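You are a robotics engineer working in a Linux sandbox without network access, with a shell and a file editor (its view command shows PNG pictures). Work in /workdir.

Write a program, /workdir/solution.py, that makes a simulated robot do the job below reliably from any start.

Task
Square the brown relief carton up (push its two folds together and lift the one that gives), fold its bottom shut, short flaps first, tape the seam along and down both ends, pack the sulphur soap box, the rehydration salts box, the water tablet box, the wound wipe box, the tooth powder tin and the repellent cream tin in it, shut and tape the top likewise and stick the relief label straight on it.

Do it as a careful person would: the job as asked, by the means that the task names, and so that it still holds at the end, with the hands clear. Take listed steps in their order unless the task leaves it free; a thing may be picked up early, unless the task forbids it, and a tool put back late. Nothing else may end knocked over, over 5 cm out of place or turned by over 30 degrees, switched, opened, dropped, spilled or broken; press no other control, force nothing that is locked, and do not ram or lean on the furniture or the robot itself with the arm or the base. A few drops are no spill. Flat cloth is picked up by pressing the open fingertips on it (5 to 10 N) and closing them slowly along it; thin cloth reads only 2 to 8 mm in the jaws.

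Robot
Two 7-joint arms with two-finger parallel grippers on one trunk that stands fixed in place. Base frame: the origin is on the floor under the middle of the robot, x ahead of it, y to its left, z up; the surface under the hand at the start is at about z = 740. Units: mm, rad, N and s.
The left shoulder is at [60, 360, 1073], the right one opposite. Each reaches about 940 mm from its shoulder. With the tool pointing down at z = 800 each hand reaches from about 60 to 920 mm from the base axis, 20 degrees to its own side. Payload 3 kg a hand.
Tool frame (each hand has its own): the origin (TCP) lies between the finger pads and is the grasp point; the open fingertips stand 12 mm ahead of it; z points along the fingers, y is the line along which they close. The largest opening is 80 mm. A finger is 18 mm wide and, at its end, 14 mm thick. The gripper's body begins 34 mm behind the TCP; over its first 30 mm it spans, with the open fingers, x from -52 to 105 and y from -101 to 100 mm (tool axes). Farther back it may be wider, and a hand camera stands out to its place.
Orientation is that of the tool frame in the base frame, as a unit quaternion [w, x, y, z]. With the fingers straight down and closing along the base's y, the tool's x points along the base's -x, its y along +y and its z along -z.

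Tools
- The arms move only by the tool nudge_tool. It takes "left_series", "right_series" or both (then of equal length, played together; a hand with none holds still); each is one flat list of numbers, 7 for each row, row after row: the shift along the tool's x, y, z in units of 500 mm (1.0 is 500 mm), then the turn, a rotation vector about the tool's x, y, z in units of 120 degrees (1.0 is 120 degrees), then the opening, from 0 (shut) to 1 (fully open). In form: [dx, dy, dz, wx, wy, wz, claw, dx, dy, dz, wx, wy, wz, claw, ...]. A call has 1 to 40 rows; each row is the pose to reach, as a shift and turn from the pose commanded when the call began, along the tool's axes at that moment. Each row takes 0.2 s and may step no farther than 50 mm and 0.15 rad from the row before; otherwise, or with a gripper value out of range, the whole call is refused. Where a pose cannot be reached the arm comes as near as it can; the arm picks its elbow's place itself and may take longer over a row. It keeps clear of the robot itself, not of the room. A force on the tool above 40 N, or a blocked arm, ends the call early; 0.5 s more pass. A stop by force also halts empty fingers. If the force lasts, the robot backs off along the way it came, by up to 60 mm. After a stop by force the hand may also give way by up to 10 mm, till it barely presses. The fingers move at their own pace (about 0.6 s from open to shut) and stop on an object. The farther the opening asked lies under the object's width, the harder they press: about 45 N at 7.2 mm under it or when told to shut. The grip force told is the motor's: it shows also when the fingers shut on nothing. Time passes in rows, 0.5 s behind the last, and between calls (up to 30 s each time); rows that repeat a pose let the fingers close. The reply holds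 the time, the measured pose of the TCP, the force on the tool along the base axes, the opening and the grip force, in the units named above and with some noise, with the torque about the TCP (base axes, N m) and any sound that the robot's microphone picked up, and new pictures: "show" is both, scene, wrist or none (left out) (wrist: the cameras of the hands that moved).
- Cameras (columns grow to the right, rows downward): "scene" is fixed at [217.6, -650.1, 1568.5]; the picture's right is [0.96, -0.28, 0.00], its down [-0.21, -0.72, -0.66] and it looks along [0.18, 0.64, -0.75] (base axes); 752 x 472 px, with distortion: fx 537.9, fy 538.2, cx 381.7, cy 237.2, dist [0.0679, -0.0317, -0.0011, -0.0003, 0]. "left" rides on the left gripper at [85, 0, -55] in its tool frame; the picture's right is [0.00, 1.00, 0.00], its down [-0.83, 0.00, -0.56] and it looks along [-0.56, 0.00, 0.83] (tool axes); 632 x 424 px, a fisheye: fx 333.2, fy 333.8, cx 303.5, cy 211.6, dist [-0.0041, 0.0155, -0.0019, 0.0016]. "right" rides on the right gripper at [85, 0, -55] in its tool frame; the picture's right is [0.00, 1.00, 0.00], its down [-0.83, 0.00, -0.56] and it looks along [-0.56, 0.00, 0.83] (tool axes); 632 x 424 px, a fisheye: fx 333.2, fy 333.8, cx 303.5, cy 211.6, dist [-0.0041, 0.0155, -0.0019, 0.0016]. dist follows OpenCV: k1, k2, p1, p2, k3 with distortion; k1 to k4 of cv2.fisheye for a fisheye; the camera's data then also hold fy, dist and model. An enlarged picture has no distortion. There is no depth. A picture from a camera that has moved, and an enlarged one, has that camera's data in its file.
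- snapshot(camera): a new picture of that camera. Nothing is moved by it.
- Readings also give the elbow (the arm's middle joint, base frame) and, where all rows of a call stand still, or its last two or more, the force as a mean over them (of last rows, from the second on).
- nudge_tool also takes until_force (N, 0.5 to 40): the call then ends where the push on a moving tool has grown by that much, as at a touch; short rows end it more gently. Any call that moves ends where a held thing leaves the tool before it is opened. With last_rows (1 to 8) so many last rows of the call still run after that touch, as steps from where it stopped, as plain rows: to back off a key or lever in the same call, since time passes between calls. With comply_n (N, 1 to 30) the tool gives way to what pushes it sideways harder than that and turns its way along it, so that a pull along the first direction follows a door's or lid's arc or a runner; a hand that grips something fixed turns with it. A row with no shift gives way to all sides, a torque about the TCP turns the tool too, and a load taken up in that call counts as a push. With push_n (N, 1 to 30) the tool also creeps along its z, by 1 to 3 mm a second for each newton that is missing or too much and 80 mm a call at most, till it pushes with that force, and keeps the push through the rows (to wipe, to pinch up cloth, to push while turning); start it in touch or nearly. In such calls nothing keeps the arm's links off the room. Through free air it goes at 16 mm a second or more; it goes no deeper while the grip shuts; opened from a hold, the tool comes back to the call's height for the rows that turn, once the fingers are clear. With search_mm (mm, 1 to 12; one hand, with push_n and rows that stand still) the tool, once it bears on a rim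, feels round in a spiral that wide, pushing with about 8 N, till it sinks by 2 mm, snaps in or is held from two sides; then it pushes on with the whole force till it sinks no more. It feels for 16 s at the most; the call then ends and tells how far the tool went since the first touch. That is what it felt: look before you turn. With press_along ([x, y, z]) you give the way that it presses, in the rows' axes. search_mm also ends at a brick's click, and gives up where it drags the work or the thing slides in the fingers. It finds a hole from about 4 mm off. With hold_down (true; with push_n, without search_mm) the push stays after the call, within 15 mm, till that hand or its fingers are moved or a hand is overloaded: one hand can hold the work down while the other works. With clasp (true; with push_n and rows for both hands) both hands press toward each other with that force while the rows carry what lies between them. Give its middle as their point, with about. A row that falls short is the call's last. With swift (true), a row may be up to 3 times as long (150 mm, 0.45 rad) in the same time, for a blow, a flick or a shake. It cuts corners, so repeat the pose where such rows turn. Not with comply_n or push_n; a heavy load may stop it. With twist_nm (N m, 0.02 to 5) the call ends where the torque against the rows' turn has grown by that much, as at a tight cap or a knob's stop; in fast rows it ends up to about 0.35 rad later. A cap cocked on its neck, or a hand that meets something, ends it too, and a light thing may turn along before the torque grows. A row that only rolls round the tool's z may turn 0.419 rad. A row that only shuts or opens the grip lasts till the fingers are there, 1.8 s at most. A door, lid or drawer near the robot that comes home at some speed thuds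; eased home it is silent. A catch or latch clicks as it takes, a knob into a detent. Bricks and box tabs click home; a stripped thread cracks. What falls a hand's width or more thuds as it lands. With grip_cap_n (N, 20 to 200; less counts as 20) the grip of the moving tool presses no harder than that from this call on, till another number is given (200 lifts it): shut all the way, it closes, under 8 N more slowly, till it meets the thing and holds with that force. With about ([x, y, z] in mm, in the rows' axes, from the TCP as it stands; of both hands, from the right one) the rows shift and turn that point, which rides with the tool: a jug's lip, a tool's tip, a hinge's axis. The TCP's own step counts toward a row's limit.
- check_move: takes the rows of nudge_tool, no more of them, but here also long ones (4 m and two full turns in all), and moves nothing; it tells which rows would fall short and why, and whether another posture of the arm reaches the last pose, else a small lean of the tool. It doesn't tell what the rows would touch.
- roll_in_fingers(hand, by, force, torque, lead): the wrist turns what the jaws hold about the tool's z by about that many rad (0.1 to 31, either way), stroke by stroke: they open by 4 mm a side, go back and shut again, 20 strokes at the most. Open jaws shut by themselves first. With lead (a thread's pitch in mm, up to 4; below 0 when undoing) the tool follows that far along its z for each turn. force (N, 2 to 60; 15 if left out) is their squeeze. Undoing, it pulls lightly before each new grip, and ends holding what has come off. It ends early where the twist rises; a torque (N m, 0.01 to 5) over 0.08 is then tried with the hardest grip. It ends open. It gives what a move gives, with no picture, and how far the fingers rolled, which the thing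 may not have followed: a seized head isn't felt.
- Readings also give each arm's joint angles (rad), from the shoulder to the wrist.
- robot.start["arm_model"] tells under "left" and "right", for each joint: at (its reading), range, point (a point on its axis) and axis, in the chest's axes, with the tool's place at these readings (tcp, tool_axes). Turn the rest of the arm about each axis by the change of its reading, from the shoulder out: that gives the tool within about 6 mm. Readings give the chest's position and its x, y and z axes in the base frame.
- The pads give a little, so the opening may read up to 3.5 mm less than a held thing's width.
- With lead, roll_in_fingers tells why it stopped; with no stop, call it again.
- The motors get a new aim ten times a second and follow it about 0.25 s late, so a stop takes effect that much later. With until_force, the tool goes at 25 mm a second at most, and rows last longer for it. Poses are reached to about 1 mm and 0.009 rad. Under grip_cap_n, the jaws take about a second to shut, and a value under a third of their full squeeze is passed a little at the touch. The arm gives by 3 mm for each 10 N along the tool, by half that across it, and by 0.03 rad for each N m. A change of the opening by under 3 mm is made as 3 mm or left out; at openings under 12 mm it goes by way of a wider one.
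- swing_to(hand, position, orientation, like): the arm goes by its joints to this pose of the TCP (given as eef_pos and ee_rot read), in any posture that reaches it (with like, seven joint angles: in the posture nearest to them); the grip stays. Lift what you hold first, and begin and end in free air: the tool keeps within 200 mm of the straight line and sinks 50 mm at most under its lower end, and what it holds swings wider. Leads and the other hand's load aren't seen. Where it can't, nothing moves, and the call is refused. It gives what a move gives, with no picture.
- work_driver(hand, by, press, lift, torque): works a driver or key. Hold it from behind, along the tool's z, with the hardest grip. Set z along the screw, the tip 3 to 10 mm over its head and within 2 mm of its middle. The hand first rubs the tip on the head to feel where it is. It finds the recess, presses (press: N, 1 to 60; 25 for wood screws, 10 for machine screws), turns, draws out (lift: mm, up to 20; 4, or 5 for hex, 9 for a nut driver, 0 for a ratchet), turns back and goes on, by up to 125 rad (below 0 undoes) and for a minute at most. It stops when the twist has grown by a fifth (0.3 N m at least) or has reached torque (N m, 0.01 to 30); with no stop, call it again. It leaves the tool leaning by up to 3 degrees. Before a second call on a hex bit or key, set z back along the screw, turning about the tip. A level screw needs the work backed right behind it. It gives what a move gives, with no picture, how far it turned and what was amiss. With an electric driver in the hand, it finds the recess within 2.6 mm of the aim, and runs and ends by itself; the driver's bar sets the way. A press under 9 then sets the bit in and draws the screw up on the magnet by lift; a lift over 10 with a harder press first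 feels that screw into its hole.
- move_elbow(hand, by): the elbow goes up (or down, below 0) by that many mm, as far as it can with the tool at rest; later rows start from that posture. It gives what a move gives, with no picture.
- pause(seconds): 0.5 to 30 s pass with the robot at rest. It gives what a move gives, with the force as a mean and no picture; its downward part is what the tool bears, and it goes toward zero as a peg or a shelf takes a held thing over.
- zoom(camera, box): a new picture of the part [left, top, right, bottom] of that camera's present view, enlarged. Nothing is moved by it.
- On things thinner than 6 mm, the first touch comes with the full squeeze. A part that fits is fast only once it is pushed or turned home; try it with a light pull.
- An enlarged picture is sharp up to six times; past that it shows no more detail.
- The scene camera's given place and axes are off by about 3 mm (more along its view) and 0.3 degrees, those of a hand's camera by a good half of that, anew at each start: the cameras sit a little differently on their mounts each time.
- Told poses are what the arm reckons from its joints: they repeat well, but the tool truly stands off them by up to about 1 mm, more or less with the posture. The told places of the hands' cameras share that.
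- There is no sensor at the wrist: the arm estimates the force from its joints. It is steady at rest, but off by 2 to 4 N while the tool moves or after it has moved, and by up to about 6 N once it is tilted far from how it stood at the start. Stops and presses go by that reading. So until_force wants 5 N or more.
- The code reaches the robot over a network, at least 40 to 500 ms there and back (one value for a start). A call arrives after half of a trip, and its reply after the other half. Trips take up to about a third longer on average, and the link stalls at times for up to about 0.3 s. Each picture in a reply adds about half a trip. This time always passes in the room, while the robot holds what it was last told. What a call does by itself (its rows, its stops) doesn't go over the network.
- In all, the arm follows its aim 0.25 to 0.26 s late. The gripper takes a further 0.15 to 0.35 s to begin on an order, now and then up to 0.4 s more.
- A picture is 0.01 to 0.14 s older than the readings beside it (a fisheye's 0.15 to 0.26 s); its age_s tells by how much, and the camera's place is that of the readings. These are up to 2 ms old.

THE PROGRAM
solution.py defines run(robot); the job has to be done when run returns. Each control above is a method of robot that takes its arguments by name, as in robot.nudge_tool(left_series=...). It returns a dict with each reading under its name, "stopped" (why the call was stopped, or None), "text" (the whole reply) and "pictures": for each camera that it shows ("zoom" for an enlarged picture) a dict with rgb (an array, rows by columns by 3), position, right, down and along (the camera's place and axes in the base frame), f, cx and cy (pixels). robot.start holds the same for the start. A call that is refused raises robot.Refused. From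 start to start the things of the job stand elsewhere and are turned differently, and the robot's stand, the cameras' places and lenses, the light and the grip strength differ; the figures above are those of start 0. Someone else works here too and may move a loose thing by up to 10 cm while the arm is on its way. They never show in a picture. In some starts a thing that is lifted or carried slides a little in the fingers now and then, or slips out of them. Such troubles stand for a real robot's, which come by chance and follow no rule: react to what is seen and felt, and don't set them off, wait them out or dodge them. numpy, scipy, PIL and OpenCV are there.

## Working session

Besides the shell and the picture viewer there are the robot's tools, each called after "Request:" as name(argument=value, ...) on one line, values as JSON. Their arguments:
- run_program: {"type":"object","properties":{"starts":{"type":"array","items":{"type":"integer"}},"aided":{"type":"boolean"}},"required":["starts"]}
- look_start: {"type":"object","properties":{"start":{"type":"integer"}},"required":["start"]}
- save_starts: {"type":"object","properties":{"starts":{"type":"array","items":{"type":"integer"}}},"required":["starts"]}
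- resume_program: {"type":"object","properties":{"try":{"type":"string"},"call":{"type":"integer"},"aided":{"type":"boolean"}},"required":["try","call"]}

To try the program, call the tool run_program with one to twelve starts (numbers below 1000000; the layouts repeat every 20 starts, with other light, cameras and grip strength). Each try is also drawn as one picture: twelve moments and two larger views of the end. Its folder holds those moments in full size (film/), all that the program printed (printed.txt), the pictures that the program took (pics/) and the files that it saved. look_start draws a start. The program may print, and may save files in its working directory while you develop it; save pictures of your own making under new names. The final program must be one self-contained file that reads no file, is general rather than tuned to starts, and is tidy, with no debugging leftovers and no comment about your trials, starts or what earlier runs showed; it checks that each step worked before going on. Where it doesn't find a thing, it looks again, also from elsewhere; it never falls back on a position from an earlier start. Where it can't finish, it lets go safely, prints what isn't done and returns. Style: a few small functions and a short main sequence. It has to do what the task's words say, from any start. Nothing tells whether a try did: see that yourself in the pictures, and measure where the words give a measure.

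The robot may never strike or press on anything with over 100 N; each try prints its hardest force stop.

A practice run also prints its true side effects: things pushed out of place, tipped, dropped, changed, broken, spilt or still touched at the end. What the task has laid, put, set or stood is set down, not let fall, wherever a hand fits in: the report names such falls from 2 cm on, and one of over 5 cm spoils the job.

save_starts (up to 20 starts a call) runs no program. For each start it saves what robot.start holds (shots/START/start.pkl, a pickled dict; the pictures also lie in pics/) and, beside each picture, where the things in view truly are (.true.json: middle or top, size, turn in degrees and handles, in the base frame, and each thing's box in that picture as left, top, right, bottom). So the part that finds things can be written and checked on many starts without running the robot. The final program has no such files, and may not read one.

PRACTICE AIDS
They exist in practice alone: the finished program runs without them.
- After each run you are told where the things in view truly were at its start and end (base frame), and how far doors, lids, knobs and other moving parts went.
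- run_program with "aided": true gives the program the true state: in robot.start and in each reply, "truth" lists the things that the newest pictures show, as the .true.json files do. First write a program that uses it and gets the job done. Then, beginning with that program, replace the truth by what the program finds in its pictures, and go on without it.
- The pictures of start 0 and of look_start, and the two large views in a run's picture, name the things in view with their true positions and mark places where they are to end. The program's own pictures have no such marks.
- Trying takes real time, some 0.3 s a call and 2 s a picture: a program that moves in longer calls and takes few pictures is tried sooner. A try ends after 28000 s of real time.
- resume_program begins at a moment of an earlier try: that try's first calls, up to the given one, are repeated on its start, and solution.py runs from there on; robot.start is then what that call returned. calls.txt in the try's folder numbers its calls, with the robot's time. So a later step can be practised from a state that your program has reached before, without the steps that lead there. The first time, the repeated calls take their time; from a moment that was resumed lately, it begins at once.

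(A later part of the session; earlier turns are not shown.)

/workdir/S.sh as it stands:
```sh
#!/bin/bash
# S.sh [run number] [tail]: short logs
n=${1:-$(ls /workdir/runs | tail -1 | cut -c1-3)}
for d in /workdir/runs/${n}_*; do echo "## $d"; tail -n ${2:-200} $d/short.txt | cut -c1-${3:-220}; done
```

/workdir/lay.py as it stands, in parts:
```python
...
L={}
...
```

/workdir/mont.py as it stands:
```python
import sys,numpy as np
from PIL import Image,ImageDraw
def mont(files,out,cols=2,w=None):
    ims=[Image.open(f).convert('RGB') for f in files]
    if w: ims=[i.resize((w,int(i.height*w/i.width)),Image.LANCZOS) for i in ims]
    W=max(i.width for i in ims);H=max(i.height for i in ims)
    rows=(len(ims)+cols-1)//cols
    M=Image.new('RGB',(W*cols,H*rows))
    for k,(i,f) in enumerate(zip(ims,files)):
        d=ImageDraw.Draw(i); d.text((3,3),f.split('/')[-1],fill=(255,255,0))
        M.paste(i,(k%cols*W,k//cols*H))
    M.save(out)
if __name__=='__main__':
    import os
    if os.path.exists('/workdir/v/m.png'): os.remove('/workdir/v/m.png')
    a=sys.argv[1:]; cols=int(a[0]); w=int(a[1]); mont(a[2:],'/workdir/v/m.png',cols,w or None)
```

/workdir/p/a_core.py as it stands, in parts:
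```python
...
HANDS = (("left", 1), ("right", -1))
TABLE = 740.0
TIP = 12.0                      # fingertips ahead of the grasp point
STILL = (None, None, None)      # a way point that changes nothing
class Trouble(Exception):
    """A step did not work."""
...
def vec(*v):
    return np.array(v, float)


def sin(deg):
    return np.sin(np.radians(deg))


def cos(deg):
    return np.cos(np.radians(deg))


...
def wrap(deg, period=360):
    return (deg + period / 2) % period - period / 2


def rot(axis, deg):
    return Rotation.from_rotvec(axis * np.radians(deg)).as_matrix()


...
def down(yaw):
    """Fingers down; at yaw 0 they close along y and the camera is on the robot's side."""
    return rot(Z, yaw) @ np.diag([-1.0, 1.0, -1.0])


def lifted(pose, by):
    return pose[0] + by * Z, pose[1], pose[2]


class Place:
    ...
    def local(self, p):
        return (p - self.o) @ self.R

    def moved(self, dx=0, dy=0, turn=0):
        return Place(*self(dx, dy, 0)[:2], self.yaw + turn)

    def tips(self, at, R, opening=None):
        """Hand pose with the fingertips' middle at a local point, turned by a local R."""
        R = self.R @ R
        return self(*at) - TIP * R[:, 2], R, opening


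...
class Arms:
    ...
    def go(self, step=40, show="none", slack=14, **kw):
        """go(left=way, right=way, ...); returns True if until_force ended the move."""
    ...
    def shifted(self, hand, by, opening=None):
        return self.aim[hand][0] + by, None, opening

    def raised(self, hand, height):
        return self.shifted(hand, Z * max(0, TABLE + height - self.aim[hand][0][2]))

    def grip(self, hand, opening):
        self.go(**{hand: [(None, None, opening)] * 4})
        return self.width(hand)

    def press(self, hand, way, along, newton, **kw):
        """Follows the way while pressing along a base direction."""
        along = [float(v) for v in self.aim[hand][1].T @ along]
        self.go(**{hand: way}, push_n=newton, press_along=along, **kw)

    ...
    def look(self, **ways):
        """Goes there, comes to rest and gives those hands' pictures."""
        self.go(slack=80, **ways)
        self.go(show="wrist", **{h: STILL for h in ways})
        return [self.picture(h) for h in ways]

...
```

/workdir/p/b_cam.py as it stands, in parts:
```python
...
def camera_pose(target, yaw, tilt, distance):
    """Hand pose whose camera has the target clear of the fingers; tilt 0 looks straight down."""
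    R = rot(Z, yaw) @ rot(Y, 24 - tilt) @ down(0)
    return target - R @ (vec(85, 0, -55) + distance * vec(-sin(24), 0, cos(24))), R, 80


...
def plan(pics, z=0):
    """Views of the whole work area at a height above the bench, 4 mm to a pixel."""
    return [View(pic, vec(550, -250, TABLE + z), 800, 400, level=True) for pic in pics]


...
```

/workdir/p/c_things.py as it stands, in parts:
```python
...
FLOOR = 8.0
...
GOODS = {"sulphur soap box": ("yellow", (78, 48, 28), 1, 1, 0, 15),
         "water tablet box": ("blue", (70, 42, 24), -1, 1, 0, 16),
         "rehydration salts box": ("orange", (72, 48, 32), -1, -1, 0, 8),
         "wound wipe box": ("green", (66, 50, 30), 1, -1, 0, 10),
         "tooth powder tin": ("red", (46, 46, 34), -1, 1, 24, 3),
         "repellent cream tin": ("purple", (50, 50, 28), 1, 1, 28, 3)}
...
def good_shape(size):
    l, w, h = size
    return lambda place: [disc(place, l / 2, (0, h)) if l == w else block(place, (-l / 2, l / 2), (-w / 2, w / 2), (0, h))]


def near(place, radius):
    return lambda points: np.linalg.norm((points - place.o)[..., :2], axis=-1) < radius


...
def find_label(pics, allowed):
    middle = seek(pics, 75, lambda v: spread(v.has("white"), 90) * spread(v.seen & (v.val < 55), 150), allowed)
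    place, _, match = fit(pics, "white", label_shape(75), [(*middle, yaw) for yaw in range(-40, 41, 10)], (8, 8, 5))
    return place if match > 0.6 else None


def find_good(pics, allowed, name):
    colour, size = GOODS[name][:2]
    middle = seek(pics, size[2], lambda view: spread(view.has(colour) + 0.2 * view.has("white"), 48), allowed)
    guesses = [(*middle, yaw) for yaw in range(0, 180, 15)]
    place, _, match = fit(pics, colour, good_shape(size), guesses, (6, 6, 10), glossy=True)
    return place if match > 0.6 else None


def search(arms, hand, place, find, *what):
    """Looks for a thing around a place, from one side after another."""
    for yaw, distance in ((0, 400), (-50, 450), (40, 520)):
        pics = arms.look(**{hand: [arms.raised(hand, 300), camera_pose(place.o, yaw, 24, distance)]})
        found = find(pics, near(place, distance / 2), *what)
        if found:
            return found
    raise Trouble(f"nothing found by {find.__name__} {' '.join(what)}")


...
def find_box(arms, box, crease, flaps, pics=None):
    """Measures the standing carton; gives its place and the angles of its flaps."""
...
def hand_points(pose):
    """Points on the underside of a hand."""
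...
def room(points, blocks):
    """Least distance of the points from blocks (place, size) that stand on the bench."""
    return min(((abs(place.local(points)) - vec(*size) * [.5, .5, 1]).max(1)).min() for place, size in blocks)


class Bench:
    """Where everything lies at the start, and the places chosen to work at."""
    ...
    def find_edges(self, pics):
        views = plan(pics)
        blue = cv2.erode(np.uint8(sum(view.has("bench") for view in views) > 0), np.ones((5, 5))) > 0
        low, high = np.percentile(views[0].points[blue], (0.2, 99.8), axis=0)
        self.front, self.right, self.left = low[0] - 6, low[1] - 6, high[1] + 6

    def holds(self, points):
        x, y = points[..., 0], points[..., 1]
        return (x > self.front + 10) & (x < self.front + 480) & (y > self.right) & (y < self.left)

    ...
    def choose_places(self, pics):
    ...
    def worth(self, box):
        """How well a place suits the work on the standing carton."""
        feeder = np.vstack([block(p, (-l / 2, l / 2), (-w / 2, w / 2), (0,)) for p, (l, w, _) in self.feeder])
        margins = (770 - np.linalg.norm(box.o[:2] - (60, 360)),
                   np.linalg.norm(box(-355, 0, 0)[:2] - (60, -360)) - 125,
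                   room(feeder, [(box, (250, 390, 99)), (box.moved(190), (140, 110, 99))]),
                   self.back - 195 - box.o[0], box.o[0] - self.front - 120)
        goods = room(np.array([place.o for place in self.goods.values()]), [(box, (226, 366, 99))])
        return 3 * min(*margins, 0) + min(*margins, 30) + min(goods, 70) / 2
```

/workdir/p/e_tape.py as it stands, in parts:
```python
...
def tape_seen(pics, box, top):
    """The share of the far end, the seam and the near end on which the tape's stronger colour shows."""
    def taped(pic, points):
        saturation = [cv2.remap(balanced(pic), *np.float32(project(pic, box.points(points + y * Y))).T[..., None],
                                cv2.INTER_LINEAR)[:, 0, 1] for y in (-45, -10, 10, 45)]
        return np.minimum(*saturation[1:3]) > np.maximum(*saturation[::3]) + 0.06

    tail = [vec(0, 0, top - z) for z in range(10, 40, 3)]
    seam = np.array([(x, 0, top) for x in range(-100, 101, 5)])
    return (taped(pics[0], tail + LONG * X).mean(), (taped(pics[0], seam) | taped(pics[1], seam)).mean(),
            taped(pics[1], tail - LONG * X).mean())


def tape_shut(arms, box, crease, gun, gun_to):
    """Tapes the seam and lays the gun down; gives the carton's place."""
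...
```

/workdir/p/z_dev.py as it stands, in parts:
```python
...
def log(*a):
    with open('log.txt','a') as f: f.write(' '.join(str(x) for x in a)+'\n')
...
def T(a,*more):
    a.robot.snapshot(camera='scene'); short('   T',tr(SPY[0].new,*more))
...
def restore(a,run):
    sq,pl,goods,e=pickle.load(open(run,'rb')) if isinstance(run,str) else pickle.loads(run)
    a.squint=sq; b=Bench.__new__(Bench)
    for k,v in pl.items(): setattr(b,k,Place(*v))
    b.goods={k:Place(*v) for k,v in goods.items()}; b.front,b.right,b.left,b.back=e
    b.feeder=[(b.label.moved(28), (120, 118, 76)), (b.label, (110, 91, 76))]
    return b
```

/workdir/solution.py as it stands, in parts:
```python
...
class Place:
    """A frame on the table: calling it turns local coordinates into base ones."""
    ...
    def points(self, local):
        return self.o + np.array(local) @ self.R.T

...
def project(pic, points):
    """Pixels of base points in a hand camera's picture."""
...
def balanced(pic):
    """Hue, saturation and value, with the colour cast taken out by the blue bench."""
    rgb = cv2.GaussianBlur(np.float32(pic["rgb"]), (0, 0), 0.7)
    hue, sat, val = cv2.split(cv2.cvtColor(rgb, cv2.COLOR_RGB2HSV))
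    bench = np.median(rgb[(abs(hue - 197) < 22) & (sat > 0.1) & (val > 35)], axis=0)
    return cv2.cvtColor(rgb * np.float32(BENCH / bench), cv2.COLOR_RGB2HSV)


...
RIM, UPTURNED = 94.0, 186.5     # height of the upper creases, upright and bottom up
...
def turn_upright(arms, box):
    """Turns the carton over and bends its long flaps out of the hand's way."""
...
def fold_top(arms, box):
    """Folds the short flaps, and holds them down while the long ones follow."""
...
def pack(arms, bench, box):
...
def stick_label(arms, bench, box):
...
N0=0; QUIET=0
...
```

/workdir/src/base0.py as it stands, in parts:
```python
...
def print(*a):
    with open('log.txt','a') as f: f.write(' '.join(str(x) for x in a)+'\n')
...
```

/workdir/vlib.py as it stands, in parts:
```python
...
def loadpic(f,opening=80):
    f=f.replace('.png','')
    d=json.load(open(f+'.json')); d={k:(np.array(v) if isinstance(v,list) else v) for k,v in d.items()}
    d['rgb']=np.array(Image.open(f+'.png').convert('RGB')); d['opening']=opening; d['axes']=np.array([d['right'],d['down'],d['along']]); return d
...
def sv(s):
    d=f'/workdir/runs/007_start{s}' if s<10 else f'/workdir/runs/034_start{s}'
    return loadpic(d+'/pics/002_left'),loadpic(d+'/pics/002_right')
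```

View /workdir/v/m.png

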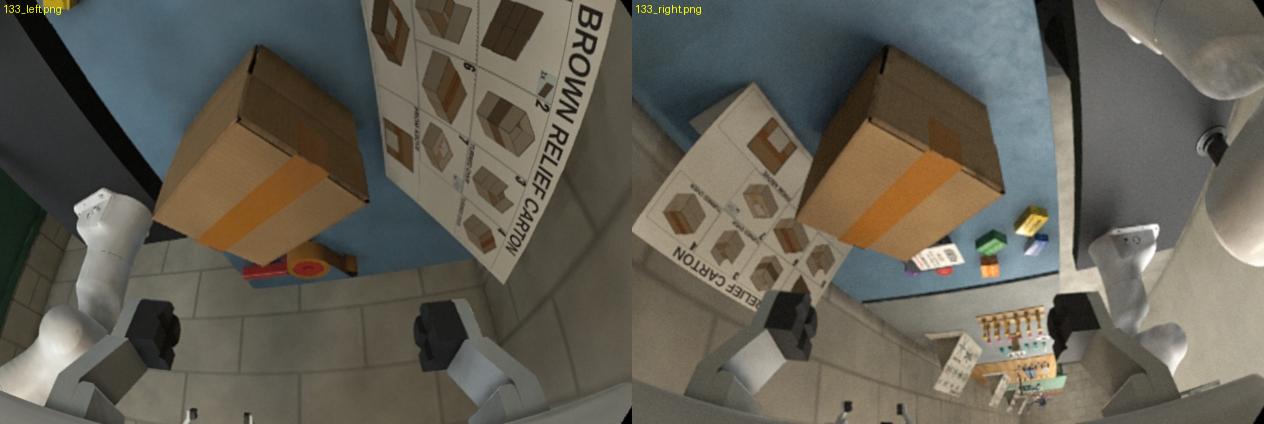

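```bash
cd /workdir && python3 - <<'E'
s=open('p/e_tape.py').read()
old=s[s.index('    def taped(pic'):s.index('    tail = [')]
new='''    def taped(pic, points):
        hue, saturation, _ = cv2.split(cv2.GaussianBlur(balanced(pic), (0, 0), 1))
        red = [cv2.remap(saturation * (1 - hue / 60), *np.float32(project(pic, box.points(points + y * Y))).T[..., None],
                         cv2.INTER_LINEAR) for y in (-45, -9, 9, 45)]
        return np.minimum(red[1], red[2]) > (red[0] + red[3]) / 2 + 0.04

'''
s=s.replace(old,new).replace("tape's stronger colour","tape's redder colour")
open('p/e_tape.py','w').write(s)
E
cat > t_fit.py <<'E'
from vlib import *
import pickle
def short(*a): pass
def pics_of(run,*names):
    sq=pickle.load(open(f'runs/{run}/bench.pkl','rb'))[0]
    out=[]
    for n in names:
        p=loadpic(f'runs/{run}/pics/{n}'); out.append(dict(p,axes=Rotation.from_rotvec(sq[n.split('_')[1]]).as_matrix().T@p['axes']))
    return out
if __name__=='__main__':
    print(tape_seen(pics_of('073_start3','133_left','133_right'),Place(472,-218,33.8),189.5))
E
python3 t_fit.py
cat > res.sh <<'E'
#!/bin/bash
# res.sh RUN N0 [QUIET] : dev build with the bench of RUN; src/e.py uses B(a)
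cd /workdir; (cat p/[a-y]_*.py; echo; echo "N0=${2:-0}; QUIET=${3:-0}"; python3 -c "
import glob;print('BENCHPK=',repr(open(glob.glob('/workdir/runs/$1*/bench.pkl')[0],'rb').read()))"; echo "def B(a): return restore(a,BENCHPK)"; cat p/z_dev.py src/e.py) > solution.py; python3 -m py_compile solution.py
E
chmod +x res.sh
cat > src/e.py <<'E'
def main(a):
    b=B(a); box=Place(472,-218,33.8); gun=b.gun
    box=turn_upright(a,box)
    box=pack(a,b,box)
    fold_top(a,box)
    box=tape_shut(a,box,RIM,b.park,gun)
    stick_label(a,b,box)
    log('DONE')
E
./res.sh 073 107
```

```text
(np.float64(1.0), np.float64(1.0), np.float64(1.0))
```

Request:
resume_program(try="073_start3", call=107, aided=true)

```text
start 3: the program ran to its end; ended at 448 s after 35 calls; force stops 0; side effects: none; picture: runs/074_start3/film.png
truly, at the start (base frame, mm): brown relief carton middle [403.0, -85.0, 742.0], turned -90.0 degrees; sulphur soap box middle [290.0, 134.0, 754.0], turned 53.0 degrees; brown relief carton inside top [363.0, -85.0, 838.0], turned -90.0 degrees; rehydration salts box middle [424.0, 316.0, 756.0], turned 82.0 degrees; water tablet box middle [286.0, 251.0, 752.0], turned -121.0 degrees; wound wipe box middle [397.0, 193.0, 755.0], turned 33.0 degrees; tooth powder tin middle [543.0, 265.0, 757.0], turned -21.0 degrees; repellent cream tin middle [629.0, 251.0, 754.0], turned -128.0 degrees; relief label middle [516.0, 116.0, 815.0], turned -90.0 degrees; carton leaflet middle [757.0, -180.0, 873.0], turned -90.0 degrees; brown relief carton left top flap middle [493.0, -70.0, 749.0], turned to 0.0 degrees (shut 90.0, open 0.0); brown relief carton front top flap middle [497.0, -85.0, 742.0], turned to 0.0 degrees (shut 90.0, open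 0.0); brown relief carton back top flap middle [497.0, -275.0, 752.0], turned to 0.0 degrees (shut 90.0, open 0.0); label feeder middle [544.0, 116.0, 777.0], turned -90.0 degrees; brown relief carton left wall middle [403.0, -70.0, 749.0], turned to 2.0 degrees (shut 90.0, open 0.0); brown relief carton back wall middle [403.0, -275.0, 752.0], turned to 178.0 degrees (shut 90.0, open 0.0)
truly, at the end (base frame, mm): brown relief carton middle [420.0, -136.0, 787.0], turned 34.0 degrees; sulphur soap box middle [484.0, -158.0, 761.0], turned -146.0 degrees; brown relief carton inside top [474.0, -216.0, 748.0], turned 34.0 degrees; rehydration salts box middle [424.0, 316.0, 756.0], turned 82.0 degrees; water tablet box middle [286.0, 251.0, 752.0], turned -121.0 degrees; wound wipe box middle [397.0, 193.0, 755.0], turned 33.0 degrees; tooth powder tin middle [543.0, 265.0, 757.0], turned -21.0 degrees; repellent cream tin middle [629.0, 251.0, 754.0], turned -128.0 degrees; relief label middle [516.0, 116.0, 815.0], turned -90.0 degrees; label feeder middle [544.0, 116.0, 777.0], turned -90.0 degrees; red tape gun middle [410.0, -637.0, 769.0], turned 0.0 degrees; brown relief carton front top flap middle [396.0, -102.0, 857.0], turned to -59.6 degrees (shut 90.0, open 0.0); brown relief carton left top flap middle [380.0, -280.0, 877.0], turned to -0.0 degrees (shut 90.0, open 0.0)
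truly, parts that move: brown relief carton left top flap turns from 90 (shut) to 0 (open) degrees: 0 at the start, 0 to 0 on the way, -0 at the end; brown relief carton front top flap turns from 90 (shut) to 0 (open) degrees: 0 at the start, -99.7 to 3.6 on the way, -59.6 at the end; brown relief carton back top flap turns from 90 (shut) to 0 (open) degrees: 0 at the start, -98.2 to 3 on the way, -58.5 at the end; brown relief carton left wall turns from 90 (shut) to 0 (open) degrees: 2 at the start, 2 to 135 on the way, 91.2 at the end; brown relief carton back wall turns from 90 (shut) to 0 (open) degrees: 178 at the start, 45 to 178 on the way, 88.8 at the end; brown relief carton back bottom flap turns from 90 (shut) to 0 (open) degrees: 0 at the start, 0 to 90.2 on the way, 90 at the end; brown relief carton front bottom flap turns from 90 (shut) to 0 (open) degrees: 0 at the start, 0 to 90.3 on the way, 90.1 at the end; brown relief carton left bottom flap turns from 90 (shut) to 0 (open) degrees: 0 at the start, 0 to 146.6 on the way, 89.9 at the end
```

```bash
cd /workdir && ./S.sh; tail -n 14 runs/074*/log.txt | cut -c1-150;  python3 mont.py 2 632 $(ls runs/074*/pics/*.png | tail -2)
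```

```text
## /workdir/runs/074_start3
> turn_upright @107
> tumble @107
  fit@120 carton (473,-217,34.2) [1, 3, 0, 1, 0] 0.98 | C[420,-135,787] y34 t90 I[474,-215,748]
  fit@126 carton (473,-218,34.5) [1, -63, 0, -61, 0] 0.99 | C[420,-136,787] y34 t90 I[474,-216,748] ftf -60 ktf -59
> pick @127 sulphur soap box
  fit@129 soap (288,133,52.9)  0.96 | [290,134,754] y53 t0
> pick @137 water tablet box
   139 TEXT ['left hand out of reach, approached as far as the arm can: row 10 (row 10: joint 2, 4 at its end (1 is at the shoulder); short by 33.0 mm and 0.0 rad)']
  fit@140 water (284,249,59.0)  0.81 | [286,251,752] y-121 t0
   141 TEXT ['left hand out of reach, approached as far as the arm can: row 1 (row 1: joint 2, 4 at its end (1 is at the shoulder); short by 22.0 mm and 0.0 rad)']
TROUBLE 141 a pose was out of reach ['pack:923', 'pick:902']
133[429] l[430,-75,980] F[-2,-1,-1] w47.6 q[0.9,0.2,0.0,2.1,-0.0,0.9,0.6] 
134[432] l[489,-163,811] F[0,-1,-4] w47.6 q[1.0,0.9,-0.1,1.4,0.1,1.1,1.5] 
135[435] l[488,-162,790] F[0,-2,-2] w47.6 q[1.0,0.9,-0.1,1.4,0.1,1.1,1.5] in row 9 (left hand): the force on the tool changed by as much as was asked;
136[437] l[489,-162,790] F[0,-3,-3] q[1.0,0.9,-0.1,1.4,0.1,1.1,1.5] 
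137[438] l[490,-161,992] F[2,-2,-2] q[1.0,0.6,-0.1,1.3,0.0,1.5,1.5] 
> pick @137 water tablet box
138[443] l[343,130,984] F[-1,-3,0] q[0.9,-0.4,-0.2,2.8,-0.1,0.8,-0.6] 
139[446] l[285,249,917] F[2,-1,-1] q[-0.5,-1.7,1.4,3.0,1.4,1.7,-2.5] 
   139 TEXT ['left hand out of reach, approached as far as the arm can: row 10 (row 10: joint 2, 4 at its end (1 is at the shoulder); short by 33.0 mm
140[447] l[285,249,917] F[2,-1,-1] q[-0.5,-1.7,1.4,3.0,1.4,1.7,-2.5] 
  fit@140 water (284,249,59.0)  0.81 | [286,251,752] y-121 t0
141[448] l[286,249,907] F[0,0,0] q[-0.5,-1.7,1.4,3.0,1.4,1.7,-2.5] 
   141 TEXT ['left hand out of reach, approached as far as the arm can: row 1 (row 1: joint 2, 4 at its end (1 is at the shoulder); short by 22.0 mm a
TROUBLE 141 a pose was out of reach ['pack:923', 'pick:902']
```

View /workdir/v/m.png

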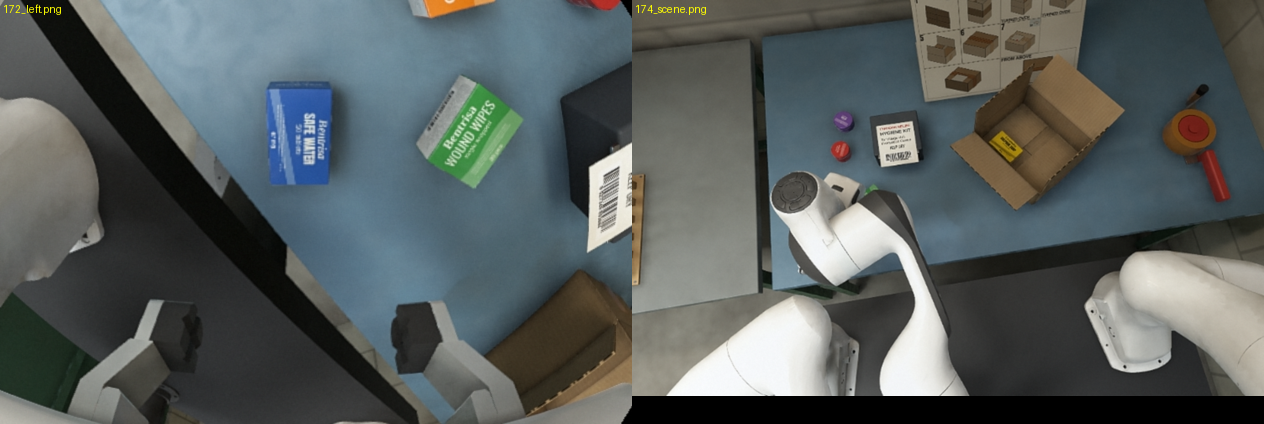

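```bash
cd /workdir && cat > p/f_pack.py <<'E'
# ---------------------------------------------------------------- packing

DEPTH = 14.0                    # how far the fingertips reach down a thing's sides
CARRY = 240.0


def easy_yaw(hand, p):
    """The yaw of a hand pointing down at p that leaves its wrist in mid-range."""
    x, y = p[:2] - SHOULDER[hand]
    return np.degrees(np.arctan2(y, x)) - 45 * dict(HANDS)[hand]


def twist(hand, pose):
    return wrap(np.degrees(np.arctan2(-pose[1][1, 0], -pose[1][0, 0])) - easy_yaw(hand, pose[0]))


def travel(arms, hand, pose):
    """A way for the hand over everything on the bench to a pose."""
    p, q = arms.raised(hand, CARRY)[0], vec(*pose[0][:2], max(pose[0][2], TABLE + CARRY))
    a, b = twist(hand, arms.aim[hand]), twist(hand, pose)
    between = [(p + t * (q - p), down(easy_yaw(hand, p + t * (q - p)) + a + t * (b - a)), pose[2]) for t in (1 / 3, 2 / 3)]
    return [(p, None, None), *between, (q, *pose[1:]), pose]


def rest(arms, hand):
    arms.go(**{hand: travel(arms, hand, (vec(450, 540 * dict(HANDS)[hand], 1100), down(0), 80))}, slack=80)


def best_pose(hand, place, turns, height, opening, blocks):
    """The roomiest way to bring the fingertips down over a place, and the room it leaves."""
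    def worth(pose):
        return min(room(hand_points(pose), blocks), 20) - abs(twist(hand, pose)) / 40 - 99 * (abs(twist(hand, pose)) > 150)

    pose = max((place.tips((0, 0, height), down(turn), opening) for turn in turns), key=worth)
    return pose, room(hand_points(pose), blocks)


def best_grasp(hand, place, size, blocks):
    turns = range(0, 360, 15 if size[0] == size[1] else 180)
    return best_pose(hand, place, turns, size[2] - DEPTH, size[1] + 22, blocks)


def slide_clear(arms, hand, place, size, blocks):
    """Slides a thing under the shut fingertips to where the hand fits round it."""
    def worth(p):
        body = np.vstack([good_shape(size)(Place(*((p.o + place.o) / 2)[:2], p.yaw))[0], good_shape(size)(p)[0]])
        return min(best_grasp(hand, p, size, blocks)[1], 20) + min(room(body, blocks), 10) - np.linalg.norm(p.o - place.o) / 20

    to = max((place.moved(d * cos(a), d * sin(a)) for d in (40, 70) for a in range(0, 360, 30)), key=worth)
    pose = best_pose(hand, place, range(0, 360, 15), size[2] + 2, 0, blocks)[0]
    arms.go(**{hand: travel(arms, hand, lifted(pose, 20))})
    arms.go(**{hand: lifted(pose, 3)}, step=8)
    arms.press(hand, [STILL] * 10, -Z, 6)
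    arms.press(hand, arms.shifted(hand, to.o - place.o), -Z, 6, step=8)
    return to


def hand_for(arms, place):
    """The hand that reaches a place best; the other one makes way."""
    hand, other = ("left", "right") if reach("left", place.o) > 330 else ("right", "left")
    if abs(arms.aim[other][0][1]) < 520:
        rest(arms, other)
    return hand


def pick(arms, bench, box, name):
    """Takes one of the goods; gives the hand that holds it."""
    size, place = GOODS[name][1], bench.goods[name]
    blocks = bench.blocks(name) + [(box, (226, 360, 190)), (Place(*SHOULDER["left"], 0), (200, 200, 400))]
    for _ in range(8):
        hand = hand_for(arms, place)
        hover = lifted(best_grasp(hand, place, size, blocks)[0], 90)
        was, place = place, find_good(arms.look(**{hand: travel(arms, hand, hover)}), near(place, 60), name)
        if not place or np.linalg.norm(place.o - was.o) > 20:
            place = search(arms, hand, was, find_good, name)
            continue
        pose, free = best_grasp(hand, place, size, blocks)
        if free < 6:
            place = slide_clear(arms, hand, place, size, blocks)
            continue
        arms.go(**{hand: travel(arms, hand, lifted(pose, 90)) if abs(twist(hand, pose) - twist(hand, hover)) > 60 else lifted(pose, 90)})
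        arms.go(**{hand: lifted(pose, DEPTH + 12)})
        if not arms.go(**{hand: pose}, step=5, until_force=10) and abs(arms.grip(hand, 0) - size[1] + 1.5) < 4:
            return hand
        arms.grip(hand, pose[2])
    raise Trouble(f"the {name} could not be picked up")


def stow(arms, hand, box, name):
    """Sets the held thing down in its place in the carton."""
    _, (_, width, height), row, column, z, lean = GOODS[name]
    R = rot(X, column * lean) @ down(0 if row > 0 else -180)
    at = vec(row * 45, column * (45 - (height - DEPTH) * sin(lean)), FLOOR + z + height - DEPTH + width / 2 * sin(lean))
    arms.go(**{hand: travel(arms, hand, box.tips(at + 30 * Z, R, 0))})
    arms.go(**{hand: box.tips(at - 4 * Z, R)}, step=3, until_force=6)
    arms.grip(hand, width + 10)
    arms.go(**{hand: box.tips(vec(*at[:2], CARRY), R)})


def pack(arms, bench, box):
    for name in GOODS:
        hand = pick(arms, bench, box, name)
        del bench.goods[name]
        stow(arms, hand, box, name)
    return find_box(arms, box, RIM, (-62, 0, -62, 0))[0]


E
python3 - <<'E'
s=open('/workdir/p/a_core.py').read()
s=s.replace('TABLE = 740.0\n','SHOULDER = {"left": (60, 360), "right": (60, -360)}\nTABLE = 740.0\n')
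s=s.replace('def lifted(','''def reach(hand, p):
    return np.linalg.norm(p[:2] - SHOULDER[hand])


def lifted(''')
open('/workdir/p/a_core.py','w').write(s)
s=open('/workdir/p/c_things.py').read()
s=s.replace('''    for yaw, distance in ((0, 400), (-50, 450), (40, 520)):
        pics = arms.look(**{hand: [arms.raised(hand, 300), camera_pose(place.o, yaw, 24, distance)]})''','''    tilt = np.interp(reach(hand, place.o), (350, 700), (5, 30))
    for turn, distance in ((0, 400), (-50, 450), (40, 520)):
        pose = camera_pose(place.o, easy_yaw(hand, place.o) + 45 * dict(HANDS)[hand] + turn, tilt, distance)
        pics = arms.look(**{hand: travel(arms, hand, pose)})''')
s=s.replace("770 - np.linalg.norm(box.o[:2] - (60, 360))",'770 - reach("left", box.o)').replace("np.linalg.norm(box(-355, 0, 0)[:2] - (60, -360)) - 125",'reach("right", box(-355, 0, 0)) - 125')
open('/workdir/p/c_things.py','w').write(s)
E
cat > src/e.py <<'E'
def main(a):
    b=B(a); box=Place(473,-218,34.5); gun=b.gun
    box=pack(a,b,box); T(a,'soap','water','salts','wipe','tooth','repellent')
    fold_top(a,box)
    box=tape_shut(a,box,RIM,b.park,gun)
    stick_label(a,b,box)
    log('DONE')
E
./res.sh 073 126; cat runs/074*/calls.txt | head -3
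```

```text
1 5.9 s nudge_tool
2 8.7 s nudge_tool
3 9.5 s nudge_tool
```

Request:
resume_program(try="074_start3", call=126, aided=true)

```text
start 3: the program ran to its end; ended at 579 s after 68 calls; force stops 1, the hardest at 40 N; side effects: relief swabs is still touched; picture: runs/075_start3/film.png
truly, at the start (base frame, mm): brown relief carton middle [403.0, -85.0, 742.0], turned -90.0 degrees; sulphur soap box middle [290.0, 134.0, 754.0], turned 53.0 degrees; brown relief carton inside top [363.0, -85.0, 838.0], turned -90.0 degrees; rehydration salts box middle [424.0, 316.0, 756.0], turned 82.0 degrees; water tablet box middle [286.0, 251.0, 752.0], turned -121.0 degrees; wound wipe box middle [397.0, 193.0, 755.0], turned 33.0 degrees; tooth powder tin middle [543.0, 265.0, 757.0], turned -21.0 degrees; repellent cream tin middle [629.0, 251.0, 754.0], turned -128.0 degrees; relief label middle [516.0, 116.0, 815.0], turned -90.0 degrees; carton leaflet middle [757.0, -180.0, 873.0], turned -90.0 degrees; brown relief carton left top flap middle [493.0, -70.0, 749.0], turned to 0.0 degrees (shut 90.0, open 0.0); brown relief carton front top flap middle [497.0, -85.0, 742.0], turned to 0.0 degrees (shut 90.0, open 0.0); brown relief carton back top flap middle [497.0, -275.0, 752.0], turned to 0.0 degrees (shut 90.0, open 0.0); label feeder middle [544.0, 116.0, 777.0], turned -90.0 degrees; brown relief carton left wall middle [403.0, -70.0, 749.0], turned to 2.0 degrees (shut 90.0, open 0.0); brown relief carton back wall middle [403.0, -275.0, 752.0], turned to 178.0 degrees (shut 90.0, open 0.0)
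truly, at the end (base frame, mm): brown relief carton middle [419.0, -136.0, 787.0], turned 35.0 degrees; sulphur soap box middle [483.0, -157.0, 761.0], turned 33.0 degrees; brown relief carton inside top [474.0, -215.0, 748.0], turned 35.0 degrees; rehydration salts box middle [462.0, -279.0, 763.0], turned 35.0 degrees; water tablet box middle [410.0, -207.0, 759.0], turned 34.0 degrees; wound wipe box middle [378.0, 212.0, 755.0], turned 34.0 degrees; tooth powder tin middle [543.0, 265.0, 757.0], turned -21.0 degrees; repellent cream tin middle [629.0, 251.0, 754.0], turned -128.0 degrees; relief label middle [516.0, 116.0, 815.0], turned -90.0 degrees; label feeder middle [544.0, 116.0, 777.0], turned -90.0 degrees; brown relief carton back top flap middle [549.0, -331.0, 858.0], turned to -58.6 degrees (shut 90.0, open 0.0); brown relief carton front top flap middle [395.0, -101.0, 857.0], turned to -59.5 degrees (shut 90.0, open 0.0); red tape gun middle [410.0, -637.0, 769.0], turned 0.0 degrees; brown relief carton left top flap middle [380.0, -280.0, 877.0], turned to -0.0 degrees (shut 90.0, open 0.0); brown relief carton back wall middle [525.0, -297.0, 787.0], turned to 88.8 degrees (shut 90.0, open 0.0); brown relief carton front bottom flap middle [446.0, -175.0, 742.0], turned to 90.1 degrees (shut 90.0, open 0.0)
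truly, parts that move: brown relief carton left top flap turns from 90 (shut) to 0 (open) degrees: 0 at the start, 0 to 0 on the way, -0 at the end; brown relief carton front top flap turns from 90 (shut) to 0 (open) degrees: 0 at the start, -99.7 to 3.6 on the way, -59.5 at the end; brown relief carton back top flap turns from 90 (shut) to 0 (open) degrees: 0 at the start, -98.2 to 0.9 on the way, -58.6 at the end; brown relief carton left wall turns from 90 (shut) to 0 (open) degrees: 2 at the start, 2 to 91.2 on the way, 91.2 at the end; brown relief carton back wall turns from 90 (shut) to 0 (open) degrees: 178 at the start, 88.8 to 178 on the way, 88.8 at the end; brown relief carton left bottom flap turns from 90 (shut) to 0 (open) degrees: 90.2 at the start, 89.8 to 90.2 on the way, 89.8 at the end; brown relief carton right bottom flap turns from 90 (shut) to 0 (open) degrees: 90.2 at the start, 89.8 to 90.2 on the way, 89.8 at the end; brown relief carton right wall turns from 90 (shut) to 0 (open) degrees: 91.2 at the start, 91.2 to 91.2 on the way, 91.2 at the end
```

```bash
cd /workdir && ./S.sh; tail -n 24 runs/075*/log.txt | cut -c1-150;  python3 mont.py 2 632 $(ls runs/075*/pics/*.png | tail -2)
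```

```text
## /workdir/runs/075_start3
> pick @126 sulphur soap box
  fit@129 soap (291,134,53.3)  0.98 | [290,134,754] y53 t0
> pick @137 water tablet box
  fit@139 water (287,251,59.0)  0.89 | [286,251,752] y-121 t0
> pick @148 rehydration salts box
  fit@152 salts (422,315,82.0)  0.98 | [424,316,756] y82 t0
> pick @160 wound wipe box
  fit@162 wipe (395,193,32.8)  0.91 | [397,193,755] y33 t0
> slide_clear @162 left
  fit@170 wipe (380,200,34.1)  0.88 | [381,201,755] y34 t0
  fit@173 wipe (381,199,33.7)  0.99 | [381,201,755] y34 t0
  fit@176 wipe (380,201,33.9)  0.89 | [381,201,755] y34 t0
> slide_clear @176 left
  fit@183 wipe (379,209,33.7)  0.92 | [377,209,755] y34 t0
  fit@185 wipe (379,210,34.7)  0.94 | [377,209,755] y34 t0
  fit@189 wipe (375,209,34.2)  0.92 | [377,209,755] y34 t0
> slide_clear @189 left
193[579] l[375,223,782] F[2,0,-2] q[0.7,0.2,-0.2,2.8,0.4,0.1,-1.1] in row 4 (left hand): the force on the tool passed its limit at 40 N (the readings are from after the stop); the commanded
TROUBLE 193 stopped in row 4 (left hand): the force on the tool passed its limit at 40 N (the readings are from after the stop); the commanded pose is now the measured one ['pack:950', 'pick:927', 'slide_clear:902', 'pre
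  fit@176 wipe (380,201,33.9)  0.89 | [381,201,755] y34 t0
> slide_clear @176 left
177[537] l[380,201,804] F[1,0,0] w0.0 q[0.9,0.1,-0.3,2.8,0.2,0.2,-0.9] 
178[538] l[380,201,786] F[0,-1,1] w0.0 q[0.8,0.2,-0.2,2.8,0.3,0.1,-1.0] 
179[541] l[380,200,782] F[-1,-1,5] w0.0 q[0.8,0.2,-0.2,2.8,0.4,0.1,-1.0] 
180[542] l[358,234,784] F[0,-5,9] w0.0 q[0.7,0.2,-0.2,2.9,0.4,0.1,-1.1] 
181[546] l[453,537,1102] F[2,-2,-1] q[0.2,-0.5,-0.6,2.4,-0.3,1.2,-0.2] 
182[552] r[357,234,858] F[-1,0,0] q[0.9,0.6,0.2,1.7,-0.2,0.8,0.6] 
183[553] r[357,234,858] F[0,0,-1] q[0.9,0.6,0.2,1.8,-0.2,0.8,0.6] 
  fit@183 wipe (379,209,33.7)  0.92 | [377,209,755] y34 t0
184[556] r[314,148,1046] F[0,0,1] q[0.7,0.1,0.4,2.1,-0.0,0.9,0.0] 
185[556] r[314,148,1046] F[0,0,0] q[0.7,0.1,0.4,2.1,-0.0,0.9,0.0] 
  fit@185 wipe (379,210,34.7)  0.94 | [377,209,755] y34 t0
186[561] r[450,-540,1100] F[1,-1,-2] q[0.0,-0.4,-0.4,2.4,-0.2,1.1,-0.3] 
187[566] l[396,276,1004] F[-1,0,1] q[0.8,-0.6,-0.6,2.8,-0.4,1.0,-1.4] 
188[568] l[380,210,857] F[0,-1,1] q[1.2,-0.1,-0.9,2.9,-0.3,0.4,-1.9] 
189[569] l[380,210,857] F[0,-1,1] q[1.2,-0.1,-0.9,2.9,-0.3,0.4,-1.9] 
  fit@189 wipe (375,209,34.2)  0.92 | [377,209,755] y34 t0
> slide_clear @189 left
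190[574] l[375,209,802] F[-1,-1,1] w0.0 q[0.9,0.1,-0.4,2.9,0.3,0.2,-1.0] 
191[575] l[376,209,785] F[1,-1,1] w0.0 q[0.8,0.2,-0.3,2.8,0.4,0.1,-1.1] 
192[577] l[375,209,782] F[0,-2,6] w0.0 q[0.8,0.2,-0.2,2.8,0.4,0.1,-1.1] 
193[579] l[375,223,782] F[2,0,-2] q[0.7,0.2,-0.2,2.8,0.4,0.1,-1.1] in row 4 (left hand): the force on the tool passed its limit at 40 N (the readings 
TROUBLE 193 stopped in row 4 (left hand): the force on the tool passed its limit at 40 N (the readings are from after the stop); the commanded pose is
```

View /workdir/v/m.png

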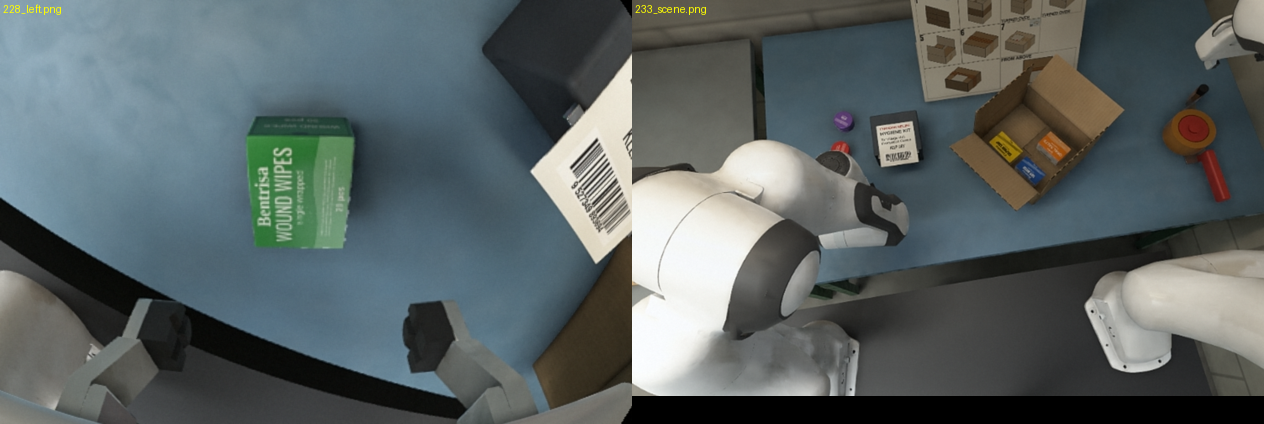

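```bash
cd /workdir && python3 - <<'E'
s=open('p/f_pack.py').read()
old=s[s.index('def slide_clear'):s.index('def hand_for')]
new='''def plan_push(hand, place, size, blocks):
    """The push on one of a thing's sides that best frees it: first and last hand pose, and where it gets to."""
    plans = []
    for turn in range(0, 360, 30 if size[0] == size[1] else 90):
        half = size[turn % 180 > 0] / 2
        first, free = best_pose(hand, place.moved(turn=turn).moved(-half - 25), range(0, 360, 15), size[2] - DEPTH, 0, blocks)
        for by in range(20, 111, 15):
            to, last = place.moved(by * cos(turn), by * sin(turn)), place.moved(turn=turn)(by + 12, 0, 0) - place.o
            free = min(free, room(hand_points((first[0] + last, *first[1:])), blocks),
                       room(np.vstack([good_shape(size)(to)[0], to.o]), blocks) + 4)
            worth = 3 * min(free, 8) + min(best_grasp(hand, to, size, blocks)[1], 25) - by / 15
            plans.append((worth, first, (first[0] + last, *first[1:]), to))
    return max(plans, key=lambda plan: plan[0])[1:]


def push_clear(arms, hand, place, size, blocks):
    """Pushes a thing to where the hand fits round it."""
    first, last, to = plan_push(hand, place, size, blocks)
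    arms.go(**{hand: travel(arms, hand, lifted(first, 40))})
    if not arms.go(**{hand: first}, step=8, until_force=10):
        arms.go(**{hand: [last, (0.9 * last[0] + 0.1 * first[0], None, None)]}, step=10)
    return to


'''
s=s.replace(old,new).replace('slide_clear(','push_clear(')
open('p/f_pack.py','w').write(s)
E
sed -i 's/slide_clear/push_clear/' p/z_dev.py; cat lay.py | head -20; cat t_grasp.py | head -30; cat map20.py | head -30
```

```text
import json,glob,pickle,numpy as np
L={}
for s in range(20):
    d={}
    fs=glob.glob(f'shots/{s}/pics/*.true.json')+glob.glob(f'runs/007_start{s}/pics/*.true.json')
    for f in fs:
        for t in json.load(open(f))['things']: d.setdefault(t['name'],t)
    for f in glob.glob(f'runs/0*_start{s}/truth.json'): d.update(json.load(open(f)))
    L[s]=d
if __name__=='__main__':
  for s,d in L.items():
    f=lambda n:(f"{d[n]['centre'][0]:4.0f},{d[n]['centre'][1]:4.0f},{d[n]['yaw']:4.0f}" if n in d else '      -       ')
    g=lambda n:(f"{d[n]['centre'][0]:4.0f},{d[n]['centre'][1]:4.0f}" if n in d else '    -    ')
    print(f'{s:2d} C',f('brown relief carton'),'G',f('red tape gun'),'F',f('label feeder'),'L',f('carton leaflet'),'|',' '.join(g(n) for n in('sulphur soap box','rehydration salts box','water tablet box','wound wipe box','tooth powder tin','repellent cream tin')))
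exec(open('p/a_core.py').read())
from lay import L
import itertools
GOODS={'sulphur soap box':(78,48,28),'rehydration salts box':(72,48,32),'water tablet box':(70,42,24),'wound wipe box':(66,50,30),'tooth powder tin':(46,46,34),'repellent cream tin':(50,50,28)}
def gap(pl,size,P):
    q=pl.local(P); return np.max([abs(q[:,0])-size[0]/2,abs(q[:,1])-size[1]/2,q[:,2]-size[2]],axis=0).min()
def hand(pose):
    p,R,o=pose
    pts=[(x,s*(o/2+t),z) for x in(-9,9) for s in(-1,1) for z,t in((12,0),(12,14),(-10,18),(-34,26))]
    pts+=[(x,y,-34) for x in(-31,31) for y in np.linspace(-101,101,9)]+[(x,y,-34) for x in(65,105) for y in(-22,22)]+[(-52,y,-44) for y in(-30,30)]
    return p+np.array(pts)@R.T
for s,d in L.items():
    if 'label feeder' not in d: continue
    f=d['label feeder']; F=Place(*f['centre'][:2],f['yaw']+90)
    obs={'F':(F,(120,118,75)),'L':(F.moved(-28),(110,91,76))}
    for n,sz in GOODS.items(): obs[n]=(Place(*d[n]['centre'][:2],d[n]['yaw']),sz)
    out=[]
    for n,(l,w,h) in GOODS.items():
        it=obs[n][0]; best={}
        for turn in range(0,360,30 if l==w else 90):
            wd=w if (turn%180==0 or l==w) else l
            if wd>72: continue
            for tilt,off,m in itertools.product((0,8,-8,15,-15),(0,) if l==w or wd==l else(0,12,-12),(20,12)):
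                pose=it.moved(turn=turn).tips((off,0,h-14),rot(X,tilt)@down(0),min(80,wd+m))
                P=hand(pose); P=np.vstack([P,P+Z*30,P+Z*55])
                g=min(gap(*o,P) for k,o in obs.items() if k!=n)
                key=(wd==w,tilt==0)
                best[key]=max(best.get(key,-99),g)
        a=best[True,True]; b=best[True,False]
        if a<8: out.append(f"{n[:5]} flat {a:.0f} tilt {b:.0f} long {best.get((False,True),-99):.0f}/{best.get((False,False),-99):.0f}")
from devlib import *
ims=[]
for s in range(20):
    d=f'runs/007_start{s}' if s<10 else f'runs/034_start{s}'
    l,r=loadpic(d+'/pics/002_left'),loadpic(d+'/pics/002_right')
    k=4; o=[1000,550,740]; nx,ny=1550//k,850//k
    a,b=[ortho(p,o,[0,-k,0],[-k,0,0],nx,ny) for p in(l,r)]
    c=(550+60)//k; a[:,c:]=b[:,c:]; a=np.ascontiguousarray(a)
    for x in(200,400,600,800): cv2.line(a,(0,(1000-x)//k),(nx,(1000-x)//k),(255,255,0),1)
    for y in(400,0,-400,-800): cv2.line(a,((550-y)//k,0),((550-y)//k,ny),(255,255,0),1)
    cv2.putText(a,str(s),(3,20),0,.7,(255,255,255),2); ims.append(a)
Image.fromarray(np.vstack([np.hstack(ims[i:i+4]) for i in range(0,20,4)])).save('v/m1.png')
```

```bash
cd /workdir && cat > fake.py <<'E'
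from vlib import *
from lay import L
import pickle
def short(*a): pass
def fake(s):
    l,r=sv(s); b=Bench.__new__(Bench); b.find_edges([l,r]); d=L[s]
    if 'label feeder' in d:
        f=d['label feeder']; b.label=Place(*f['centre'][:2],f['yaw']+90).moved(-28)
    else:
        c=d['brown relief carton']; F=Place(*c['centre'][:2],c['yaw']+90)
        b.label=find_label([l],lambda p:b.holds(p)&(F.local(p)[...,1]>115)&(F.local(p)[...,1]<450))
    b.feeder=[(b.label.moved(28), (120, 118, 76)), (b.label, (110, 91, 76))]
    b.goods={n:Place(*d[n]['centre'][:2],d[n]['yaw']) for n in GOODS}
    b.choose_places([r]); return b
P=lambda p:f"({p.o[0]:.0f},{p.o[1]:.0f},{p.yaw:.0f})"
if __name__=='__main__':
  for s in range(20):
    b=fake(s); out=[]; t0=time.time(); w=b.worth(b.spot)
    for name in GOODS:
        size,place=GOODS[name][1],b.goods[name]
        blocks = b.blocks(name) + [(b.spot, (226, 360, 190)), (Place(*SHOULDER["left"], 0), (200, 200, 400))]
        hand='left' if reach('left',place.o)>330 else 'right'
        pose,free=best_grasp(hand,place,size,blocks)
        if free<6:
            first,last,to=plan_push(hand,place,size,blocks)
            out.append(f"{name[:5]}{hand[0]} {free:.0f} push {np.linalg.norm(to.o-place.o):.0f} r{room(hand_points(first),blocks):.0f}/{room(hand_points(last),blocks):.0f} ->{best_grasp(hand,to,size,blocks)[1]:.0f}")
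        del b.goods[name]
    print(s,*np.int32([b.front,b.right,b.left,b.back]),P(b.label),P(b.opening),P(b.park),P(b.spot),'%.0f'%w,'|',' | '.join(out),'%.1fs'%(time.time()-t0))
E
python3 fake.py
```

```text
0 216 -772 504 999 (541,164,-11) (390,-66,0) (416,-576,0) (496,-146,33) 50 | waterl -18 push 20 r24/-0 ->-13 | rehydl -12 push 50 r8/30 ->30 0.1s
1 220 -864 408 999 (453,59,8) (390,-246,0) (420,-756,0) (490,-241,33) 62 |  0.0s
2 368 -948 320 999 (655,-24,-2) (483,-259,0) (568,-769,0) (498,-264,33) 12 | waterl -5 push 50 r6/22 ->31 | rehydl -28 push 50 r21/14 ->11 | woundl -74 push 20 r-15/-30 ->-73 | toothl 4 push 95 r3/5 ->25 0.4s
3 220 -820 448 999 (516,116,0) (390,-124,0) (420,-634,0) (500,-214,33) 60 | woundl -14 push 20 r11/5 ->-0 0.0s
4 316 -812 456 999 (638,120,6) (431,-125,0) (516,-635,0) (516,-190,33) 65 |  0.0s
5 372 -812 452 999 (682,171,3) (487,-74,0) (572,-584,0) (522,-139,33) 65 | sulphl -10 push 50 r15/26 ->22 | rehydl -2 push 20 r9/4 ->-9 | toothl 5 push 20 r23/13 ->-0 0.3s
6 320 -908 360 999 (639,7,-13) (435,-218,0) (520,-728,0) (460,-273,33) 52 | woundl -14 push 20 r2/-7 ->-14 0.1s
7 220 -812 452 999 (516,116,0) (390,-124,0) (420,-634,0) (500,-214,33) 60 | woundl -14 push 20 r30/12 ->-14 0.1s
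8 208 -948 316 670 (516,-34,0) (390,-274,0) (408,-784,0) (358,-324,33) 59 | sulphl 3 push 20 r36/25 ->4 | rehydl -8 push 50 r18/16 ->26 0.1s
9 316 -864 400 999 (616,66,0) (431,-174,0) (516,-684,0) (516,-224,33) 54 | rehydl -12 push 50 r4/10 ->30 | woundl -50 push 20 r25/9 ->-44 0.1s
10 268 -912 356 999 (585,12,8) (390,-238,0) (468,-748,0) (478,-258,33) 59 | sulphl -21 push 80 r-9/26 ->24 0.0s
11 220 -868 404 999 (516,66,0) (390,-174,0) (420,-684,0) (470,-264,33) 58 | waterr -10 push 50 r20/24 ->24 | woundl -14 push 35 r21/9 ->6 0.1s
12 220 -912 356 999 (508,59,2) (390,-181,0) (420,-691,0) (470,-261,33) 57 | sulphl -15 push 20 r32/28 ->-16 0.0s
13 316 -864 404 999 (628,99,9) (431,-141,0) (516,-651,0) (506,-221,33) 65 | woundl -14 push 110 r-14/4 ->32 0.0s
14 320 -768 504 999 (634,172,15) (435,2,0) (520,-508,0) (510,-118,33) 65 | woundl -4 push 110 r-4/15 ->24 0.0s
15 320 -964 328 999 (625,-39,0) (435,-314,0) (520,-824,0) (460,-279,33) 15 | sulphl -58 push 20 r-9/-28 ->-71 | woundl -23 push 20 r-14/-15 ->-23 0.1s
16 368 -816 452 999 (666,116,0) (483,-84,0) (568,-594,0) (518,-214,33) 65 | toothl 4 push 95 r4/3 ->24 0.3s
17 220 -912 356 999 (516,16,0) (390,-224,0) (420,-734,0) (380,-314,33) 59 | sulphr -4 push 65 r23/26 ->23 | woundl 5 push 35 r28/28 ->28 0.1sTraceback (most recent call last):
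  File "/workdir/fake.py", line 18, in <module>
    b=fake(s); out=[]; t0=time.time(); w=b.worth(b.spot)
  File "/workdir/fake.py", line 12, in fake
    b.feeder=[(b.label.moved(28), (120, 118, 76)), (b.label, (110, 91, 76))]
               ^^^^^^^^^^^^^
AttributeError: 'NoneType' object has no attribute 'moved'
```

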